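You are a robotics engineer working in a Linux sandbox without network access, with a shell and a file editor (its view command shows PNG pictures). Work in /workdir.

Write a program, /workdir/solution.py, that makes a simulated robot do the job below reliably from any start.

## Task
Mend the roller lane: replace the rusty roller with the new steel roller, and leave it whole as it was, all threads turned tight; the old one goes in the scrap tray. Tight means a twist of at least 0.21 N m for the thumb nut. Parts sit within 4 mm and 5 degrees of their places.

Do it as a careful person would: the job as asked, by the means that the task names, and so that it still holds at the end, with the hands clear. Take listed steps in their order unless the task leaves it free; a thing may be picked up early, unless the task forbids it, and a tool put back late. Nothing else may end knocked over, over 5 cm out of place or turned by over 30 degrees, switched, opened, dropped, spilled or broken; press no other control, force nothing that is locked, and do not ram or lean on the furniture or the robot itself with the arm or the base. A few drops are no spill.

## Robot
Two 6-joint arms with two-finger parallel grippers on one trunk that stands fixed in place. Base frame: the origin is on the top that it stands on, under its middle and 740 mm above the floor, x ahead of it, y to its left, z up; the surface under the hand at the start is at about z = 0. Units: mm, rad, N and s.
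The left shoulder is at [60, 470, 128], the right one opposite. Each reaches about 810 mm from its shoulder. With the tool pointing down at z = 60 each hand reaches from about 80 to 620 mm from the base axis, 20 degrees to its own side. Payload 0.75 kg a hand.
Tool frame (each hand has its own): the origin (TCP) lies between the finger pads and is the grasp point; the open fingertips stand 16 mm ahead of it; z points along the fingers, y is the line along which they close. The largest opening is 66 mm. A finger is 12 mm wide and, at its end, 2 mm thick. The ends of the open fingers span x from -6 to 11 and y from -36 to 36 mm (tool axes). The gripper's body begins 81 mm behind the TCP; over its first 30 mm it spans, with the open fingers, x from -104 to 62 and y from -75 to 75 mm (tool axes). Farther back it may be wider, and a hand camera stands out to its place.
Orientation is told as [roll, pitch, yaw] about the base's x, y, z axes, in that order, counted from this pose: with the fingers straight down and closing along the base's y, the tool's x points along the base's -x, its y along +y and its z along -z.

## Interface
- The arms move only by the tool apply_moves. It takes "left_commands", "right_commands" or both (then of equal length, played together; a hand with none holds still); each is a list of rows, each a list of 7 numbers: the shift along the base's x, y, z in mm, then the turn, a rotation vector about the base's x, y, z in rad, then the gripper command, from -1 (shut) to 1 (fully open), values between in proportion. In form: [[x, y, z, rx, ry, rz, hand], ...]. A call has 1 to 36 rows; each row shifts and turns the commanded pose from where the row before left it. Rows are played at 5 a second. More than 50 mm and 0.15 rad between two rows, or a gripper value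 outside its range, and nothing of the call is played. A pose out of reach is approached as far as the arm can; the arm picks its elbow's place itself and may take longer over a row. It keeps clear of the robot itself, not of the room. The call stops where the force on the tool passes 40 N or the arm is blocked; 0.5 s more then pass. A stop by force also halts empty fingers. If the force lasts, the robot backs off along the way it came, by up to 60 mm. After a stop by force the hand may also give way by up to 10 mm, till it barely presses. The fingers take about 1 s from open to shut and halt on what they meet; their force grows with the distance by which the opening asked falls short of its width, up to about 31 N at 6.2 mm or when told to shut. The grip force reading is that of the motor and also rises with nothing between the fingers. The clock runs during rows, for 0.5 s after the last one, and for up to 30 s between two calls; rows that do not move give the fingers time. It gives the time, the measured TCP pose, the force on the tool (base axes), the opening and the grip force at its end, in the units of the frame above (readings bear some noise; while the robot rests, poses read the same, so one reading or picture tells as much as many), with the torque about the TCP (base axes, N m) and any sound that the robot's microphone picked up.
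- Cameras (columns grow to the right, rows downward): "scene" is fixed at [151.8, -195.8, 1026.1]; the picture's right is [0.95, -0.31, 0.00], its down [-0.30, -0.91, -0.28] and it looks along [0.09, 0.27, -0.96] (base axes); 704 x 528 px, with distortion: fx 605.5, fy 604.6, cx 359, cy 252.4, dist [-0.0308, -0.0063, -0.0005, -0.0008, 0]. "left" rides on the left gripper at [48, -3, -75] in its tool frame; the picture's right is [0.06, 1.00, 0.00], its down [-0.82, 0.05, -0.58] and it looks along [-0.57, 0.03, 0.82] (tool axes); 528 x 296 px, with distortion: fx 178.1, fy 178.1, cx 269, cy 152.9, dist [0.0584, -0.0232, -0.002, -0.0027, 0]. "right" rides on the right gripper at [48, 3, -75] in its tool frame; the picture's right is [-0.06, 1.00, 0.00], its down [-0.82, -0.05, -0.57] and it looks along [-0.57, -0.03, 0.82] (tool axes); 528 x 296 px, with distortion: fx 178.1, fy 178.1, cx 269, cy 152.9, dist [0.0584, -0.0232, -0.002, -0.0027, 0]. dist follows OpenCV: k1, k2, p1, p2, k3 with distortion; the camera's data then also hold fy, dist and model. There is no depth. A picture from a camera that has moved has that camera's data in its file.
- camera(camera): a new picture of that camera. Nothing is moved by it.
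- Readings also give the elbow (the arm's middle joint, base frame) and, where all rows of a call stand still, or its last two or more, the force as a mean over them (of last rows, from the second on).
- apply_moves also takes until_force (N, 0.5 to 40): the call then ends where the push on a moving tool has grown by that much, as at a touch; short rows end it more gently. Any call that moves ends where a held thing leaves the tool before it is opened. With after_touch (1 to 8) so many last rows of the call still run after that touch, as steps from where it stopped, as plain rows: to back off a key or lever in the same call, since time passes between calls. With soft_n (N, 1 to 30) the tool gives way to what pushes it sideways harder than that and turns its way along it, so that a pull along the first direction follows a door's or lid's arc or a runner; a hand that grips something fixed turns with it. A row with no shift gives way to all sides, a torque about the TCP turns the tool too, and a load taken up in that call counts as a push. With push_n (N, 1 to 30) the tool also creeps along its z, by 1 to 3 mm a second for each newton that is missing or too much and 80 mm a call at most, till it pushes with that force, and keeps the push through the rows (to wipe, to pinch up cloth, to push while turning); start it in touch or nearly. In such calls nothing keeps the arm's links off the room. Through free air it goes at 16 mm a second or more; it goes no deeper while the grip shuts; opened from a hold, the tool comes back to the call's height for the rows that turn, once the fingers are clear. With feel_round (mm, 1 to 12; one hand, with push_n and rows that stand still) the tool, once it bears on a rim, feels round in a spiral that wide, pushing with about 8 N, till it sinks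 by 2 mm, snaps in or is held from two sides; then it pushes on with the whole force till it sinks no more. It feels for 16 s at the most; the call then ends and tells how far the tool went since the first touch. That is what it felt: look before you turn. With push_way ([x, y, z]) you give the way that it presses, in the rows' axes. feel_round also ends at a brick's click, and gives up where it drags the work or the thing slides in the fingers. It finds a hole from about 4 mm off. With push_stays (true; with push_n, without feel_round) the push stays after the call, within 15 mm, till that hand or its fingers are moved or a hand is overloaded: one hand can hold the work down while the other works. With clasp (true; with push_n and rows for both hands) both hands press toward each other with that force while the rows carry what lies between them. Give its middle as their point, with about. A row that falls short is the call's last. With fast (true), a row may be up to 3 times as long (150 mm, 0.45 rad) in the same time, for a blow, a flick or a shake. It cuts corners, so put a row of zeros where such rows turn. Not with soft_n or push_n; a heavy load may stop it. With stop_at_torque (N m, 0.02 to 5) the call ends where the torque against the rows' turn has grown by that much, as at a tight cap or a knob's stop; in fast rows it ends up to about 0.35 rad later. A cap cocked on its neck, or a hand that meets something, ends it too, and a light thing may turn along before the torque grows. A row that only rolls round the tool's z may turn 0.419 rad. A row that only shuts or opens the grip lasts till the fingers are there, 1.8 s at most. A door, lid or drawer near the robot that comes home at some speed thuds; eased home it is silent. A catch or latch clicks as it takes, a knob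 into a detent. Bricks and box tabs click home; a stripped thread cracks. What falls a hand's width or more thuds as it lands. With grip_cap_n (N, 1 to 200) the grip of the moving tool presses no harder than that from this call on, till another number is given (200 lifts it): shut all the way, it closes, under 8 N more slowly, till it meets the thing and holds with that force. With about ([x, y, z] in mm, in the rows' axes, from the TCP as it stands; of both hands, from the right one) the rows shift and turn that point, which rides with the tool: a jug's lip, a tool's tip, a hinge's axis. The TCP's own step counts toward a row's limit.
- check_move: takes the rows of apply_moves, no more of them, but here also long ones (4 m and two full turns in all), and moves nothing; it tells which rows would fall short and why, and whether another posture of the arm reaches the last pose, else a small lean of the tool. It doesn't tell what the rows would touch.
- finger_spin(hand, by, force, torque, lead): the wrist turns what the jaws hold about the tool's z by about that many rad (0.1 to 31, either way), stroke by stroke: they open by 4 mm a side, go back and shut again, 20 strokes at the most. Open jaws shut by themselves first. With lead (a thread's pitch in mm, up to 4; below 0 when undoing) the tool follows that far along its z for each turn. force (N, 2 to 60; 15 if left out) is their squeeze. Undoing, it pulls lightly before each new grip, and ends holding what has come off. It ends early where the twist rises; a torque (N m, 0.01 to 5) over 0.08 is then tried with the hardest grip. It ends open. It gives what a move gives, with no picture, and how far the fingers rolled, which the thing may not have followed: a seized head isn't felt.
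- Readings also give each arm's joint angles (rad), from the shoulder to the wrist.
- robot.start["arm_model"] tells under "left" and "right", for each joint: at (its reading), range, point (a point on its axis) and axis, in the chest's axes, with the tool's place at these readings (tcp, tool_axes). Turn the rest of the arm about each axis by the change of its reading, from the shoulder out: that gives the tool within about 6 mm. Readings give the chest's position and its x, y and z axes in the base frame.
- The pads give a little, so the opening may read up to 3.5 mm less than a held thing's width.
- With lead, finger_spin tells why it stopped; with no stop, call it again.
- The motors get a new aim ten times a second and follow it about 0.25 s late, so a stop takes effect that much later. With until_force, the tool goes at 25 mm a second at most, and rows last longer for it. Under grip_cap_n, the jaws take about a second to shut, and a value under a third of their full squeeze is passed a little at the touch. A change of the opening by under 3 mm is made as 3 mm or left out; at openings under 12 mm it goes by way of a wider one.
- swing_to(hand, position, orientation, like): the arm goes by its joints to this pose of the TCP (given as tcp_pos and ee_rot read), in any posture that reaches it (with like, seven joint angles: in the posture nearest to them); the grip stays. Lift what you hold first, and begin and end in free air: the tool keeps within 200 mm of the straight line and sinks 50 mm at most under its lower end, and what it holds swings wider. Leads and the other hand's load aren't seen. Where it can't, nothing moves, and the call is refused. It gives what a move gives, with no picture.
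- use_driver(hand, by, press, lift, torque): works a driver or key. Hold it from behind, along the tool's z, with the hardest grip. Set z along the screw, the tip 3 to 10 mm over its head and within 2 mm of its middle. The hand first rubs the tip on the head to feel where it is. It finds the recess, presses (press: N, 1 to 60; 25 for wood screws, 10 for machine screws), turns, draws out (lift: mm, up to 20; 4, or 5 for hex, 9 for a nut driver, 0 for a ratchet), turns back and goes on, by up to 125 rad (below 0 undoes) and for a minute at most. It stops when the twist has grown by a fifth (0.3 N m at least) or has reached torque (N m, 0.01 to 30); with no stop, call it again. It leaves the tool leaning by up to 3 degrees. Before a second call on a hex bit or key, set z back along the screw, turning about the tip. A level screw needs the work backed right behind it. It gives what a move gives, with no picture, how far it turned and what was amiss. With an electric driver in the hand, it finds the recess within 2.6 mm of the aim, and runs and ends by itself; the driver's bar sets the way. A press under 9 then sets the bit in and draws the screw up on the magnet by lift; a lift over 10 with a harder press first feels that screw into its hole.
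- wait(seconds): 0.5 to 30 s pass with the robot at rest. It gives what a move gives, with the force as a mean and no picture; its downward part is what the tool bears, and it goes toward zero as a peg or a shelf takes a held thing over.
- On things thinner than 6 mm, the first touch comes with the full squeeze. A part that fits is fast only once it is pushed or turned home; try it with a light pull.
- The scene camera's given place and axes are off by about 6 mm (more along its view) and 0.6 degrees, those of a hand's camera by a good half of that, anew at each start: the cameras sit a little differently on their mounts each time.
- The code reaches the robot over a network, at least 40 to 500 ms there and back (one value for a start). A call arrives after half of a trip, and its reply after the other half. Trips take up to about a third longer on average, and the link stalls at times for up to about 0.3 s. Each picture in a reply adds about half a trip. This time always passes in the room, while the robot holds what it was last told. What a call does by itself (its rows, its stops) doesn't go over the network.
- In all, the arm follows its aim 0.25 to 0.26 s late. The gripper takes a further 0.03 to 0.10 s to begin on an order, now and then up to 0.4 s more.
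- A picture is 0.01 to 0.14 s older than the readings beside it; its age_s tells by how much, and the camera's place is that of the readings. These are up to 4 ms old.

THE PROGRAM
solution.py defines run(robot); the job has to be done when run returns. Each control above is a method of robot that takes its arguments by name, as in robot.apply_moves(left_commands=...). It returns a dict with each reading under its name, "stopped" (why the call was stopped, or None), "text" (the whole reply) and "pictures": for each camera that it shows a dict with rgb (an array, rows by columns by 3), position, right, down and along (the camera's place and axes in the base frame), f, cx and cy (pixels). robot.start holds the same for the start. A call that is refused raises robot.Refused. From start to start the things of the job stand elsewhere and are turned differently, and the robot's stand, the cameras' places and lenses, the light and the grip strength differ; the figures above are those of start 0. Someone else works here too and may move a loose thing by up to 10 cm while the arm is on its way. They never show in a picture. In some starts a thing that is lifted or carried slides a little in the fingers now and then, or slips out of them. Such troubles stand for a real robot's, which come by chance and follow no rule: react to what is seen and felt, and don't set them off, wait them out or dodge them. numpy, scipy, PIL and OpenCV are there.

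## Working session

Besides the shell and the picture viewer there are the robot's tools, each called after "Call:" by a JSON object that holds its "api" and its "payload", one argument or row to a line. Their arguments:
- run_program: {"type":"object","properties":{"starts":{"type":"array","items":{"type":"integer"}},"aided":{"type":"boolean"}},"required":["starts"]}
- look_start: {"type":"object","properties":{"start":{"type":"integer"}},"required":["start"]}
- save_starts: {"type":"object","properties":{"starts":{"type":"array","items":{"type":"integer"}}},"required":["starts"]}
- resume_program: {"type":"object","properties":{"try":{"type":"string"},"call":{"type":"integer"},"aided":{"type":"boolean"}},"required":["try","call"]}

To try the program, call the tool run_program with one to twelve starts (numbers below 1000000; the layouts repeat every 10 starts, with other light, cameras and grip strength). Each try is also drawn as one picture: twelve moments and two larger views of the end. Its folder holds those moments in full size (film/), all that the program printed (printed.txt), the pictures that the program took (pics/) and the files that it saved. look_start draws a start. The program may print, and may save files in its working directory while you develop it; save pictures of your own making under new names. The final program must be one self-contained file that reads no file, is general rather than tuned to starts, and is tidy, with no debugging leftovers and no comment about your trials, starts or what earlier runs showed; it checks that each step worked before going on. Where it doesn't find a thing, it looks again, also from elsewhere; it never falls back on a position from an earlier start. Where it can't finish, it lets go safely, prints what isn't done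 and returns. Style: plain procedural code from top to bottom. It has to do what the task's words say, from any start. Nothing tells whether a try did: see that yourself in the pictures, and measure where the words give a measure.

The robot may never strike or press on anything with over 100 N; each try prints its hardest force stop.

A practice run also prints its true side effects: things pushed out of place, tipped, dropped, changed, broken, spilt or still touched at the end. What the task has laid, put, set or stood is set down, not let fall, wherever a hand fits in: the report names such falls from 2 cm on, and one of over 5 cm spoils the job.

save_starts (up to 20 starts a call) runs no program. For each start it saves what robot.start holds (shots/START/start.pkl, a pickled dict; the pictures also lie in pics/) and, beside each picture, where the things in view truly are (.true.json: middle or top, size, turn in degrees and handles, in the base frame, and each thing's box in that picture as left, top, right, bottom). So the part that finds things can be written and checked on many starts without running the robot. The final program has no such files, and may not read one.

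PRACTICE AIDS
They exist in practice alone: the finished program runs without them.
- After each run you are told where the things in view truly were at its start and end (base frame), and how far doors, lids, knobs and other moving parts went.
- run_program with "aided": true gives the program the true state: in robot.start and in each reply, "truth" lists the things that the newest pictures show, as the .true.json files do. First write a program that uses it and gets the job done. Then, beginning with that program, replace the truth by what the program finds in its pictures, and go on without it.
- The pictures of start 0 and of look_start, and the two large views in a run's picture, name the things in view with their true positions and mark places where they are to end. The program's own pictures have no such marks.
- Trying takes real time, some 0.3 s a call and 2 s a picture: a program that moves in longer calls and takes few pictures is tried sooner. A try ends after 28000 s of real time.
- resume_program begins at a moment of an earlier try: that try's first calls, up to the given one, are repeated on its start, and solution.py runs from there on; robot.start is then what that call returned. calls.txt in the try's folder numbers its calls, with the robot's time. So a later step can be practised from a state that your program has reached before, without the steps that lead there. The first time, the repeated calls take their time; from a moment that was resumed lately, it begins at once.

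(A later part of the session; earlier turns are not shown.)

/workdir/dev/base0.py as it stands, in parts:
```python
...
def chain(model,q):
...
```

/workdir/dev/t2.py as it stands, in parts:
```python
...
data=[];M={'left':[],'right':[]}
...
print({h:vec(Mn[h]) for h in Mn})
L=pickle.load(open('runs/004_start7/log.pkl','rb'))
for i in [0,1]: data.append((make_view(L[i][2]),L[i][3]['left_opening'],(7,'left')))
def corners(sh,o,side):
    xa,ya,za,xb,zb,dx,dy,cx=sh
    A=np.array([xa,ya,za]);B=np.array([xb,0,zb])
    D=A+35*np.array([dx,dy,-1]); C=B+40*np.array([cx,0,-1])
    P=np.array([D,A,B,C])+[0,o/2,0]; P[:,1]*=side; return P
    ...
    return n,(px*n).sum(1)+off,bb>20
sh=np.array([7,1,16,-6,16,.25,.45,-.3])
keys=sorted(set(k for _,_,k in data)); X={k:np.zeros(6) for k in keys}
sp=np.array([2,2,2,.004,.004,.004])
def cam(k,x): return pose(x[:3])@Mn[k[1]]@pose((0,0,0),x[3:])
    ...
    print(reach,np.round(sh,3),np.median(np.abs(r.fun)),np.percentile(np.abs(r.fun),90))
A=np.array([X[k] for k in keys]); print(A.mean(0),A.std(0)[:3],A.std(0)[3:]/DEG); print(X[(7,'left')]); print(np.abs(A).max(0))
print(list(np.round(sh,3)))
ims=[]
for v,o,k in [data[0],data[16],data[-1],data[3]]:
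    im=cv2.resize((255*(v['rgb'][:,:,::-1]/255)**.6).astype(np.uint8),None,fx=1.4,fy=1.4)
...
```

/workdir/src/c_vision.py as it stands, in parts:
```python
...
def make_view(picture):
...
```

Call:
{"api": "run_program", "payload": {
  "starts": [7,2,18],
  "aided": true
}}

```text
start 7: the program ran to its end; ended at 205 s after 190 calls; force stops 0; side effects: none; picture: runs/005_start7/film.png
truly, at the start (base frame, mm): roller lane frame middle [234.0, 192.0, 51.0], turned -89.0 degrees; steel roller middle [232.0, 330.0, 45.0], turned -89.0 degrees; steel roller middle [233.0, 275.0, 45.0], turned -89.0 degrees; steel roller middle [234.0, 220.0, 45.0], turned -89.0 degrees; steel roller middle [355.0, -76.0, 30.0], turned -90.0 degrees; steel roller middle [236.0, 110.0, 45.0], turned -89.0 degrees; steel roller middle [237.0, 55.0, 45.0], turned -89.0 degrees; keeper bar middle [149.0, 191.0, 56.0], turned -89.0 degrees; guide rail middle [149.0, 191.0, 75.0], turned -89.0 degrees; keeper bar middle [320.0, 194.0, 56.0], turned -89.0 degrees; guide rail middle [320.0, 194.0, 75.0], turned -89.0 degrees; thumb nut middle [149.0, 191.0, 96.0], turned -89.0 degrees; thumb nut middle [320.0, 194.0, 96.0], turned -89.0 degrees; rusty roller middle [235.0, 165.0, 45.0], turned -89.0 degrees; scrap tray top [342.0, -186.0, 4.0], turned -85.0 degrees; roller lane leaflet middle [665.0, 225.0, 133.0], turned -87.0 degrees
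truly, at the end (base frame, mm): roller lane frame middle [234.0, 192.0, 51.0], turned -89.0 degrees; steel roller middle [232.0, 330.0, 45.0], turned -89.0 degrees; steel roller middle [233.0, 275.0, 45.0], turned -89.0 degrees; steel roller middle [234.0, 220.0, 45.0], turned -89.0 degrees; steel roller middle [355.0, -76.0, 30.0], turned -90.0 degrees; steel roller middle [236.0, 110.0, 45.0], turned -89.0 degrees; steel roller middle [237.0, 55.0, 45.0], turned -89.0 degrees; keeper bar middle [149.0, 191.0, 56.0], turned -89.0 degrees; guide rail middle [149.0, 191.0, 75.0], turned -89.0 degrees; keeper bar middle [320.0, 194.0, 56.0], turned -89.0 degrees; guide rail middle [320.0, 194.0, 75.0], turned -89.0 degrees; thumb nut middle [149.0, 191.0, 96.0], turned -89.0 degrees; thumb nut middle [320.0, 194.0, 96.0], turned -89.0 degrees; rusty roller middle [235.0, 165.0, 45.0], turned -89.0 degrees; scrap tray top [342.0, -186.0, 4.0], turned -85.0 degrees; roller lane leaflet middle [665.0, 225.0, 133.0], turned -87.0 degrees
s=[]
goto [319.5 193.5 200. ] t=64.9 p=[315.5, 191.9, 203.5] rot=[-0.004, -0.009, -1.552] F=[-6.4, 6.4, -4.0] T=[-0.02, -0.15, 0.07] o=65.6 g=0.3 stop=None pics=[]
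goto [319.5 193.5 200. ] t=65.9 p=[317.8, 192.1, 200.5] rot=[-0.005, -0.004, -1.553] F=[-6.1, 5.2, -3.7] T=[0.05, 0.14, 0.09] o=65.6 g=0.1 stop=None pics=[]
goto [319.5 193.5 140. ] t=68.7 p=[322.7, 192.5, 146.1] rot=[0.014, -0.011, -1.555] F=[-0.6, -1.0, 3.4] T=[0.01, 0.12, 0.06] o=65.6 g=0.0 stop=None pics=[]
goto [319.5 193.5 140. ] t=69.7 p=[319.9, 194.6, 139.2] rot=[0.0, -0.002, -1.555] F=[0.5, -0.7, 3.3] T=[0.15, 0.07, -0.11] o=65.6 g=0.1 stop=None pics=[]
goto [319.5 193.5 140. ] t=74.1 p=[318.5, 194.8, 136.0] rot=[0.012, 0.009, -0.052] F=[-3.4, 4.7, -2.5] T=[0.03, -0.16, -0.14] o=65.6 g=0.0 stop=None pics=[]
goto [319.5 193.5 140. ] t=75.1 p=[318.0, 192.9, 136.4] rot=[0.002, 0.011, -0.049] F=[-0.6, 1.7, -3.7] T=[0.07, 0.02, 0.02] o=65.6 g=0.1 stop=None pics=[]
goto [319.5 193.5 140. ] t=79.7 p=[319.7, 188.9, 140.2] rot=[-0.003, -0.004, 1.553] F=[3.9, -5.5, 2.0] T=[0.11, 0.07, 0.05] o=65.6 g=0.0 stop=None pics=[]
goto [319.5 193.5 140. ] t=80.7 p=[318.5, 193.0, 135.8] rot=[0.007, 0.0, 1.545] F=[5.1, -7.1, 1.1] T=[0.12, -0.01, 0.08] o=65.6 g=0.0 stop=None pics=[]
goto [319.5 193.5 140. ] t=84.1 p=[319.5, 196.1, 136.5] rot=[-0.007, -0.007, 2.239] F=[-0.6, -1.0, -2.3] T=[-0.07, -0.14, -0.05] o=65.6 g=0.0 stop=None pics=[]
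goto [319.5 193.5 140. ] t=85.1 p=[320.0, 196.4, 136.6] rot=[0.0, -0.005, 2.248] F=[1.6, -2.0, -0.8] T=[0.14, 0.06, -0.07] o=65.6 g=0.0 stop=None pics=[]
goto [319.5 193.5 140. ] t=93.7 p=[319.8, 193.3, 137.1] rot=[0.0, 0.011, -1.569] F=[7.2, -6.5, 1.1] T=[0.14, 0.07, -0.07] o=65.6 g=0.1 stop=None pics=[]
goto [319.5 193.5 140. ] t=94.7 p=[318.3, 192.3, 139.0] rot=[-0.003, 0.004, -1.555] F=[6.5, -6.5, -0.6] T=[-0.01, -0.07, -0.11] o=65.6 g=0.0 stop=None pics=[]
goto [319.5 193.5 140. ] t=98.1 p=[319.3, 191.9, 139.7] rot=[0.002, -0.006, -2.36] F=[2.7, -5.4, -0.7] T=[0.06, 0.1, 0.1] o=65.6 g=0.1 stop=None pics=[]
goto [319.5 193.5 140. ] t=99.1 p=[320.0, 194.0, 139.9] rot=[-0.002, 0.003, -2.36] F=[1.3, -2.2, -2.7] T=[-0.13, -0.04, -0.05] o=65.6 g=0.0 stop=None pics=[]
goto [319.5 193.5 140. ] t=102.7 p=[319.9, 193.5, 151.3] rot=[0.016, -0.012, -1.548] F=[2.6, -1.4, 3.5] T=[0.11, 0.0, -0.14] o=65.6 g=0.0 stop=None pics=[]
goto [319.5 193.5 140. ] t=103.7 p=[319.4, 193.1, 140.9] rot=[0.002, -0.005, -1.553] F=[-0.2, -0.5, 3.4] T=[0.11, 0.01, 0.05] o=65.6 g=0.0 stop=None pics=[]

start 2: the program ran to its end; ended at 161 s after 190 calls; force stops 0; side effects: none; picture: runs/005_start2/film.png
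truly, at the start (base frame, mm): roller lane frame middle [335.0, 227.0, 51.0], turned -95.0 degrees; steel roller middle [347.0, 364.0, 45.0], turned -95.0 degrees; steel roller middle [342.0, 309.0, 45.0], turned -95.0 degrees; steel roller middle [338.0, 254.0, 45.0], turned -95.0 degrees; steel roller middle [355.0, -76.0, 30.0], turned -90.0 degrees; steel roller middle [328.0, 145.0, 45.0], turned -95.0 degrees; steel roller middle [323.0, 90.0, 45.0], turned -95.0 degrees; keeper bar middle [250.0, 234.0, 56.0], turned -95.0 degrees; guide rail middle [250.0, 234.0, 75.0], turned -95.0 degrees; keeper bar middle [420.0, 220.0, 56.0], turned -95.0 degrees; guide rail middle [420.0, 220.0, 75.0], turned -95.0 degrees; thumb nut middle [250.0, 234.0, 96.0], turned -95.0 degrees; thumb nut middle [420.0, 220.0, 96.0], turned -95.0 degrees; rusty roller middle [333.0, 200.0, 45.0], turned -95.0 degrees; scrap tray top [467.0, -214.0, 4.0], turned -96.0 degrees; roller lane leaflet middle [608.0, 169.0, 133.0], turned -87.0 degrees
truly, at the end (base frame, mm): roller lane frame middle [335.0, 227.0, 51.0], turned -95.0 degrees; steel roller middle [347.0, 364.0, 45.0], turned -95.0 degrees; steel roller middle [342.0, 309.0, 45.0], turned -95.0 degrees; steel roller middle [338.0, 254.0, 45.0], turned -95.0 degrees; steel roller middle [355.0, -76.0, 30.0], turned -90.0 degrees; steel roller middle [328.0, 145.0, 45.0], turned -95.0 degrees; steel roller middle [323.0, 90.0, 45.0], turned -95.0 degrees; keeper bar middle [250.0, 234.0, 56.0], turned -95.0 degrees; guide rail middle [250.0, 234.0, 75.0], turned -95.0 degrees; keeper bar middle [420.0, 220.0, 56.0], turned -95.0 degrees; guide rail middle [420.0, 220.0, 75.0], turned -95.0 degrees; thumb nut middle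 [250.0, 234.0, 96.0], turned -95.0 degrees; thumb nut middle [420.0, 220.0, 96.0], turned -95.0 degrees; rusty roller middle [333.0, 200.0, 45.0], turned -95.0 degrees; scrap tray top [467.0, -214.0, 4.0], turned -96.0 degrees; roller lane leaflet middle [608.0, 169.0, 133.0], turned -87.0 degrees
 stop=None pics=[]
goto [420.2 219.5 200. ] t=51.8 p=[417.4, 216.3, 202.6] rot=[0.002, -0.003, -1.655] F=[-8.9, 5.7, -4.1] T=[-0.01, -0.1, 0.11] o=65.6 g=0.1 stop=None pics=[]
goto [420.2 219.5 200. ] t=52.6 p=[419.8, 217.3, 201.9] rot=[0.002, -0.005, -1.655] F=[-7.4, 3.3, -1.3] T=[0.11, 0.04, 0.08] o=65.6 g=0.1 stop=None pics=[]
goto [420.2 219.5 140. ] t=54.7 p=[420.7, 217.7, 144.4] rot=[0.009, -0.009, -1.665] F=[0.1, -1.3, 3.9] T=[-0.01, 0.09, 0.11] o=65.6 g=0.1 stop=None pics=[]
goto [420.2 219.5 140. ] t=55.5 p=[420.9, 219.9, 138.7] rot=[0.0, -0.002, -1.66] F=[-0.4, -0.6, 4.6] T=[0.03, 0.12, -0.04] o=65.6 g=0.0 stop=None pics=[]
goto [420.2 219.5 140. ] t=59.2 p=[420.5, 222.1, 135.0] rot=[0.012, 0.012, -0.148] F=[-4.7, 4.2, -2.0] T=[0.08, 0.03, -0.11] o=65.6 g=0.2 stop=None pics=[]
goto [420.2 219.5 140. ] t=60.0 p=[420.7, 219.6, 135.1] rot=[0.0, 0.009, -0.149] F=[0.6, -0.2, -4.2] T=[0.04, -0.01, 0.06] o=65.6 g=0.1 stop=None pics=[]
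goto [420.2 219.5 140. ] t=63.8 p=[421.3, 214.6, 140.2] rot=[-0.002, 0.0, 1.446] F=[5.2, -4.0, 2.8] T=[0.09, 0.05, 0.09] o=65.6 g=0.1 stop=None pics=[]
goto [420.2 219.5 140. ] t=64.6 p=[420.3, 219.7, 134.4] rot=[0.01, -0.003, 1.437] F=[9.1, -8.0, 0.9] T=[0.07, 0.06, 0.09] o=65.6 g=0.0 stop=None pics=[]
goto [420.2 219.5 140. ] t=67.9 p=[419.0, 222.3, 134.7] rot=[-0.002, -0.021, 2.449] F=[-2.2, 1.0, -3.1] T=[-0.04, -0.07, -0.03] o=65.6 g=0.1 stop=None pics=[]
goto [420.2 219.5 140. ] t=68.6 p=[420.4, 222.2, 134.7] rot=[0.0, -0.015, 2.452] F=[3.7, -2.7, -1.5] T=[0.1, 0.03, -0.05] o=65.6 g=0.1 stop=None pics=[]
goto [420.2 219.5 140. ] t=76.1 p=[422.4, 219.4, 133.7] rot=[-0.003, 0.009, -1.674] F=[10.5, -6.3, 1.3] T=[0.08, 0.03, -0.11] o=65.6 g=0.1 stop=None pics=[]
goto [420.2 219.5 140. ] t=76.9 p=[420.1, 218.6, 139.8] rot=[0.002, 0.002, -1.654] F=[8.6, -4.2, 0.2] T=[0.0, -0.1, -0.11] o=65.6 g=0.0 stop=None pics=[]
goto [420.2 219.5 140. ] t=79.7 p=[420.5, 218.5, 140.4] rot=[0.004, -0.002, -2.459] F=[3.7, -3.8, -0.7] T=[0.01, 0.11, 0.04] o=65.6 g=0.0 stop=None pics=[]
goto [420.2 219.5 140. ] t=80.5 p=[420.8, 218.7, 140.5] rot=[0.004, 0.0, -2.461] F=[4.5, -4.5, -0.5] T=[0.01, 0.13, 0.11] o=65.6 g=0.1 stop=None pics=[]
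goto [420.2 219.5 140. ] t=83.4 p=[420.1, 218.0, 142.3] rot=[0.007, 0.002, -1.656] F=[9.5, -7.3, 1.3] T=[0.09, -0.02, -0.07] o=65.6 g=0.1 stop=None pics=[]
goto [420.2 219.5 140. ] t=84.2 p=[418.8, 217.4, 139.8] rot=[0.004, -0.004, -1.656] F=[9.5, -7.3, 0.6] T=[0.14, 0.06, 0.04] o=65.6 g=0.0 stop=None pics=[]

start 18: the program ran to its end; ended at 191 s after 190 calls; force stops 0; side effects: none; picture: runs/005_start18/film.png
truly, at the start (base frame, mm): roller lane frame middle [287.0, 287.0, 51.0], turned -94.0 degrees; steel roller middle [296.0, 424.0, 45.0], turned -94.0 degrees; steel roller middle [292.0, 369.0, 45.0], turned -94.0 degrees; steel roller middle [289.0, 314.0, 45.0], turned -94.0 degrees; steel roller middle [255.0, -76.0, 30.0], turned -90.0 degrees; steel roller middle [281.0, 204.0, 45.0], turned -94.0 degrees; steel roller middle [278.0, 149.0, 45.0], turned -94.0 degrees; keeper bar middle [201.0, 292.0, 56.0], turned -94.0 degrees; guide rail middle [201.0, 292.0, 75.0], turned -94.0 degrees; keeper bar middle [372.0, 281.0, 56.0], turned -94.0 degrees; guide rail middle [372.0, 281.0, 75.0], turned -94.0 degrees; thumb nut middle [201.0, 292.0, 96.0], turned -94.0 degrees; thumb nut middle [372.0, 281.0, 96.0], turned -94.0 degrees; rusty roller middle [285.0, 259.0, 45.0], turned -94.0 degrees; scrap tray top [277.0, -169.0, 4.0], turned -86.0 degrees; scrap tray middle [277.0, -169.0, 18.0], turned -86.0 degrees
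truly, at the end (base frame, mm): roller lane frame middle [287.0, 287.0, 51.0], turned -94.0 degrees; steel roller middle [296.0, 424.0, 45.0], turned -94.0 degrees; steel roller middle [292.0, 369.0, 45.0], turned -94.0 degrees; steel roller middle [289.0, 314.0, 45.0], turned -94.0 degrees; steel roller middle [255.0, -76.0, 30.0], turned -90.0 degrees; steel roller middle [281.0, 204.0, 45.0], turned -94.0 degrees; steel roller middle [278.0, 149.0, 45.0], turned -94.0 degrees; keeper bar middle [201.0, 292.0, 56.0], turned -94.0 degrees; guide rail middle [201.0, 292.0, 75.0], turned -94.0 degrees; keeper bar middle [372.0, 281.0, 56.0], turned -94.0 degrees; guide rail middle [372.0, 281.0, 75.0], turned -94.0 degrees; thumb nut middle [201.0, 292.0, 96.0], turned -94.0 degrees; thumb nut middle [372.0, 281.0, 96.0], turned -94.0 degrees; rusty roller middle [285.0, 259.0, 45.0], turned -94.0 degrees; scrap tray top [277.0, -169.0, 4.0], turned -86.0 degrees; roller lane leaflet middle [567.0, 85.0, 133.0], turned -85.0 degrees
p=None pics=[]
goto [372.3 281.  200. ] t=60.2 p=[368.5, 278.2, 200.9] rot=[0.002, -0.009, -1.637] F=[-7.4, 4.6, -4.0] T=[0.02, -0.1, 0.11] o=65.9 g=0.0 stop=None pics=[]
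goto [372.3 281.  200. ] t=61.2 p=[372.9, 279.6, 199.9] rot=[-0.002, -0.003, -1.642] F=[-8.8, 3.4, -4.6] T=[-0.08, -0.06, 0.09] o=65.9 g=0.0 stop=None pics=[]
goto [372.3 281.  140. ] t=63.7 p=[374.4, 280.2, 145.7] rot=[0.003, -0.005, -1.644] F=[-0.3, -1.3, 3.0] T=[0.03, 0.11, 0.08] o=65.9 g=0.1 stop=None pics=[]
goto [372.3 281.  140. ] t=64.6 p=[373.0, 282.0, 139.0] rot=[0.004, 0.0, -1.64] F=[0.8, -0.8, 3.4] T=[-0.02, 0.12, -0.1] o=65.9 g=0.0 stop=None pics=[]
goto [372.3 281.  140. ] t=68.8 p=[371.5, 282.7, 136.6] rot=[0.007, 0.01, -0.135] F=[-4.5, 3.4, -2.7] T=[0.11, 0.04, -0.18] o=65.9 g=0.2 stop=None pics=[]
goto [372.3 281.  140. ] t=69.7 p=[372.6, 280.8, 138.0] rot=[0.0, 0.005, -0.135] F=[-1.4, 1.7, -3.3] T=[0.15, 0.09, 0.1] o=65.9 g=0.1 stop=None pics=[]
goto [372.3 281.  140. ] t=74.2 p=[373.0, 275.5, 139.6] rot=[0.0, -0.006, 1.461] F=[5.2, -3.9, 2.6] T=[0.11, 0.05, 0.1] o=65.9 g=0.0 stop=None pics=[]
goto [372.3 281.  140. ] t=75.1 p=[372.8, 281.4, 138.0] rot=[0.005, -0.005, 1.461] F=[6.2, -5.6, 1.2] T=[0.13, 0.08, 0.12] o=65.9 g=0.1 stop=None pics=[]
goto [372.3 281.  140. ] t=78.6 p=[372.0, 284.3, 138.6] rot=[-0.009, -0.011, 2.515] F=[2.3, -1.4, -0.3] T=[0.15, 0.09, -0.12] o=65.9 g=0.0 stop=None pics=[]
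goto [372.3 281.  140. ] t=79.5 p=[372.3, 284.2, 138.6] rot=[-0.004, -0.007, 2.52] F=[1.6, -1.3, -0.3] T=[0.12, 0.07, -0.14] o=65.9 g=0.0 stop=None pics=[]
goto [372.3 281.  140. ] t=87.5 p=[373.1, 282.0, 136.5] rot=[-0.009, 0.009, -1.649] F=[9.8, -4.7, 1.2] T=[0.11, 0.03, -0.1] o=65.9 g=0.0 stop=None pics=[]
goto [372.3 281.  140. ] t=88.5 p=[372.9, 280.6, 140.1] rot=[0.004, -0.003, -1.641] F=[9.5, -3.8, 1.4] T=[0.16, 0.05, -0.11] o=65.9 g=0.0 stop=None pics=[]
goto [372.3 281.  140. ] t=91.6 p=[370.7, 280.5, 140.5] rot=[-0.002, -0.005, -2.447] F=[-5.3, 2.2, -3.3] T=[-0.11, -0.06, -0.01] o=65.9 g=0.0 stop=None pics=[]
goto [372.3 281.  140. ] t=92.5 p=[372.0, 281.1, 140.8] rot=[0.0, 0.002, -2.447] F=[-3.8, 2.1, -1.9] T=[-0.02, 0.14, -0.07] o=65.9 g=0.0 stop=None pics=[]
goto [372.3 281.  140. ] t=95.9 p=[373.7, 281.2, 149.2] rot=[0.021, -0.003, -1.635] F=[4.0, -2.0, 2.1] T=[0.12, 0.05, -0.12] o=65.9 g=0.0 stop=None pics=[]
goto [372.3 281.  140. ] t=96.8 p=[370.9, 280.1, 142.5] rot=[0.009, -0.011, -1.635] F=[1.8, -0.7, 4.3] T=[0.14, 0.06, 0.07] o=65.9 g=0.2 stop=None pics=[]
```

```bash
cd /workdir; cat > dev/t3.py <<'E'
import pickle,numpy as np
exec(open('dev/base0.py').read())
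np.set_printoptions(suppress=True,precision=1,linewidth=200)
for s in (7,2):
    model,rec=pickle.load(open(f'runs/005_start{s}/rec.pkl','rb'))
    for j in range(6):
        R=[r for r in rec if r[0]==j]; jj=[0,1,3,4,5,6]
        Q=np.array([r[2]['left_joint angles'] for r in R])[:,jj]
        tau=[]
        for r in R:
            J=chain(model,r[2]['left_joint angles'])[1]; J[:3]/=1000
            tau.append(J.T@np.r_[r[2]['left_force'],r[2]['left_ft_torque']])
        tau=np.array(tau)
        print(s,j,'cmd',np.cumsum([r[1] for r in R])*1000); print('     q  ',(Q[:,j]-Q[0,j])*1000, 'others',np.ptp(Q,axis=0)*1000); print('     tau',np.round(tau[:,j],2).tolist())
    r=rec[0][2]; print(chain(model,r['left_joint angles'])[0]+[0,0,128],r['left_tcp_pos'])
E
python3 dev/t3.py
```

```text
7 0 cmd [  6.  12.  18.  24.  18.  12.   6.   0.  -6. -12. -18. -24. -18. -12.  -6.  -0.]
     q   [  0.   7.  14.  22.  22.  21.  14.   8.   1.  -6.  -9. -16. -18. -18. -11.  -6.] others [40.  3.  2.  2.  9.  3.]
     tau [-0.14, 0.12, -0.33, -0.0, -0.12, 0.11, 0.15, 0.32, 0.45, 0.35, 0.41, 0.32, 0.19, -0.51, -0.15, -0.75]
7 1 cmd [  6.  12.  18.  24.  18.  12.   6.   0.  -6. -12. -18. -24. -18. -12.  -6.  -0.]
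     q   [ 0. 11. 13. 21. 23. 23. 23. 20. 11.  4.  2. -5. -7. -7. -7. -1.] others [ 4. 30.  2.  3.  7.  7.]
     tau [-1.08, 0.25, -0.49, -0.17, 0.21, 0.53, 1.01, 1.31, 0.66, 0.27, 1.48, 0.95, 0.47, -0.05, 0.08, 0.07]
7 2 cmd [  6.  12.  18.  24.  18.  12.   6.   0.  -6. -12. -18. -24. -18. -12.  -6.  -0.]
     q   [  0.  10.  12.  24.  24.  19.  15.   5.  -6.  -7. -16. -23. -20. -16.  -9.  -4.] others [ 0.  5. 47.  7. 12.  2.]
     tau [-1.62, -1.98, -1.13, -2.05, 1.94, 2.17, 2.15, 2.57, 2.79, 2.64, 2.47, 3.05, -2.41, -1.87, -2.13, -2.0]
7 3 cmd [ 12.  24.  36.  48.  36.  24.  12.   0. -12. -24. -36. -48. -36. -24. -12.  -0.]
     q   [  0.   8.  24.  38.  35.  22.   7.  -4. -16. -32. -32. -51. -44. -35. -21. -12.] others [ 1.  0.  2. 89.  7.  7.]
     tau [-0.2, -0.25, 0.09, 0.16, -0.08, 0.13, 0.01, -0.04, 0.16, 0.27, 0.43, -0.03, -0.11, 0.03, -0.13, -0.01]
7 4 cmd [ 12.  24.  36.  48.  36.  24.  12.   0. -12. -24. -36. -48. -36. -24. -12.  -0.]
     q   [  0.  12.  29.  38.  33.  26.  17.   7.  -9. -21. -37. -46. -41. -34. -16. -14.] others [ 1.  0.  1.  3. 84.  1.]
     tau [-0.55, -0.9, -0.3, -0.62, -0.83, 0.46, 0.97, 1.06, 0.26, 0.07, -0.11, 0.75, 0.4, -0.22, 0.57, -1.02]
7 5 cmd [ 12.  24.  36.  48.  36.  24.  12.   0. -12. -24. -36. -48. -36. -24. -12.  -0.]
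     q   [  0.  21.  30.  42.  39.  25.  18.   4.  -5. -22. -33. -49. -47. -33. -21.  -5.] others [ 1.  0.  1.  5.  7. 91.]
     tau [-0.11, -0.07, -0.09, -0.06, 0.08, 0.08, 0.08, 0.09, 0.12, 0.06, 0.06, 0.09, -0.12, -0.1, -0.11, -0.08]
[318.7 192.6 139.3] [319.1, 192.8, 139.1]
2 0 cmd [  6.  12.  18.  24.  18.  12.   6.   0.  -6. -12. -18. -24. -18. -12.  -6.  -0.]
     q   [  0.   3.   8.  15.  15.  15.   8.   3.  -6. -11. -16. -21. -21. -21. -16.  -9.] others [36.  1.  2.  0.  5.  3.]
     tau [-0.25, -0.11, -0.1, -0.49, 0.14, 0.51, 0.52, 0.17, 0.4, 0.19, 0.18, 0.36, -0.18, -0.18, -0.31, -0.07]
2 1 cmd [  6.  12.  18.  24.  18.  12.   6.   0.  -6. -12. -18. -24. -18. -12.  -6.  -0.]
     q   [  0.   0.   1.   7.   8.   8.   8.   8.   1.   0.  -6. -14. -14. -14. -14. -12.] others [ 2. 22.  0.  5.  5.  4.]
     tau [-0.56, -0.84, -1.1, -0.52, 0.64, 0.43, 0.44, 1.23, 0.55, 1.39, 1.07, 1.51, 0.13, -0.13, -0.16, -0.81]
2 2 cmd [  6.  12.  18.  24.  18.  12.   6.   0.  -6. -12. -18. -24. -18. -12.  -6.  -0.]
     q   [  0.  10.  14.  24.  24.  24.  17.   3.   0. -11. -14. -16. -18. -16.  -9.  -9.] others [ 0.  5. 42.  5. 11.  5.]
     tau [-1.31, -1.81, -1.27, -1.6, 0.68, 2.59, 3.0, 2.73, 3.47, 2.6, 2.54, 2.24, 1.82, -1.91, 1.03, -1.63]
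2 3 cmd [ 12.  24.  36.  48.  36.  24.  12.   0. -12. -24. -36. -48. -36. -24. -12.  -0.]
     q   [  0.  10.  22.  35.  29.  14.  -2.  -7. -19. -35. -46. -56. -58. -35. -26. -18.] others [ 0.  0.  9. 93.  7.  4.]
     tau [0.07, 0.01, -0.0, 0.03, 0.02, 0.02, -0.11, 0.29, 0.01, -0.12, -0.08, -0.05, -0.22, -0.11, -0.16, -0.1]
2 4 cmd [ 12.  24.  36.  48.  36.  24.  12.   0. -12. -24. -36. -48. -36. -24. -12.  -0.]
     q   [  0.  14.  21.  33.  29.  19.   7.  -9. -21. -35. -40. -60. -49. -39. -30. -21.] others [ 1.  0.  5.  3. 93.  2.]
     tau [0.08, 0.22, -0.51, -0.34, 0.27, 0.66, 0.8, 0.47, 0.99, 0.25, 1.03, -0.24, -0.15, -0.3, -0.89, -1.64]
2 5 cmd [ 12.  24.  36.  48.  36.  24.  12.   0. -12. -24. -36. -48. -36. -24. -12.  -0.]
     q   [  0.   9.  21.  33.  33.  21.   7.  -5. -21. -25. -40. -54. -51. -42. -28. -18.] others [ 0.  0.  2.  5.  7. 87.]
     tau [-0.06, -0.07, -0.1, -0.09, 0.08, 0.13, 0.09, 0.09, 0.05, 0.1, 0.1, 0.06, -0.09, -0.06, -0.11, -0.11]
[418.5 217.2 140.4] [418.7, 217.4, 139.8]
```

```bash
cd /workdir; python3 - <<'E'
s=open('dev/t2.py').read()
s=s.replace("""L=pickle.load(open('runs/004_start7/log.pkl','rb'))
for i in [0,1]: data.append((make_view(L[i][2]),L[i][3]['left_opening'],(7,'left')))""","""for s in (7,2,18):
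  for tag,c,p,r,_ in pickle.load(open(f'runs/005_start{s}/log.pkl','rb')):
    if tag=='finger': data.append((make_view(p),r[c+'_opening'],(s,c))); print(r[c+'_opening'],end=' ')""")
s=s.replace("xa,ya,za,xb,zb,dx,dy,cx=sh","xa,ya,za,xb,zb,dx,dy,cx,yb,cy=sh").replace("np.array([xb,0,zb])","np.array([xb,yb,zb])").replace("np.array([cx,0,-1])","np.array([cx,cy,-1])")
s=s.replace("sh=np.array([7,1,16,-6,16,.25,.45,-.3])","sh=np.array([9.8,-.7,13.6,-1.4,15.5,.22,.35,-.17,0,0])")
s=s.replace("8+6*","10+6*").replace("14+6*","16+6*").replace("z[:8]","z[:10]").replace("z[8:]","z[10:]").replace(",:8]",",:10]").replace("8+j","10+j").replace("r.x[:8]","r.x[:10]")
s=s.replace("sp=np.array([2,2,2,.004,.004,.004])","sp=np.array([2.5,2,3.5,.004,.004,.004])")
s=s.replace("[data[0],data[16],data[-1],data[3]]","[data[-2],data[-4],data[-5],data[46]]")
s=s.replace("print(X[(7,'left')])","print([X[(s,'left')] for s in (7,2,18)]); pickle.dump((Mn,X),open('dev/mounts.pkl','wb'))")
open('dev/t2.py','w').write(s)
E
python3 dev/t2.py
```

```text
{'left': array([ 47.77,  -3.04, -74.2 , -28.08, -26.43,  83.65]), 'right': array([ 47.85,   2.48, -75.05, -26.9 , -28.5 ,  90.22])}
65.9 65.9 46.1 46.1 30.1 30.1 16.0 17.0 6.1 6.1 66.0 66.0 46.0 46.0 30.0 30.0 16.8 16.8 6.0 6.0 65.9 65.9 46.1 46.1 30.0 30.0 16.0 16.9 6.0 6.0 16 [ 9.07  0.03 15.73 -1.16 14.95  0.19  0.46 -0.33 -0.    0.08] 0.15622410449373803 0.5598595289701426
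12 [ 8.94  0.16 15.78 -1.08 15.26  0.18  0.49 -0.37 -0.07  0.1 ] 0.11675857798732636 0.3546796392370084
8 [ 8.85  0.18 15.86 -1.13 15.    0.18  0.49 -0.37 -0.1   0.11] 0.10773484739212336 0.3369580468851041
5 [ 8.82  0.19 15.92 -1.12 15.01  0.18  0.49 -0.37 -0.11  0.11] 0.10020212012587137 0.3297834353655489
3 [ 8.83  0.18 15.91 -1.16 15.07  0.18  0.49 -0.37 -0.1   0.1 ] 0.09636591172289855 0.31571790985094034
3 [ 8.83  0.17 15.89 -1.16 15.09  0.18  0.49 -0.37 -0.1   0.1 ] 0.0975129791801308 0.3164072565008866
3 [ 8.82  0.17 15.9  -1.16 15.08  0.18  0.49 -0.37 -0.1   0.1 ] 0.09579170741430687 0.31566962268636456
[-0.13  0.16  0.17 -0.   -0.   -0.  ] [2.78 2.11 3.99] [0.14 0.24 0.21]
[array([-0.96, -0.21,  3.94, -0.  , -0.  , -0.  ]), array([ 1.38, -0.73,  0.79, -0.  ,  0.  ,  0.  ]), array([-0.13, -3.43, -8.19, -0.  ,  0.01, -0.  ])]
[6.6  5.1  8.19 0.01 0.01 0.01]
[np.float64(8.824), np.float64(0.173), np.float64(15.898), np.float64(-1.163), np.float64(15.083), np.float64(0.184), np.float64(0.49), np.float64(-0.37), np.float64(-0.105), np.float64(0.104)]
```

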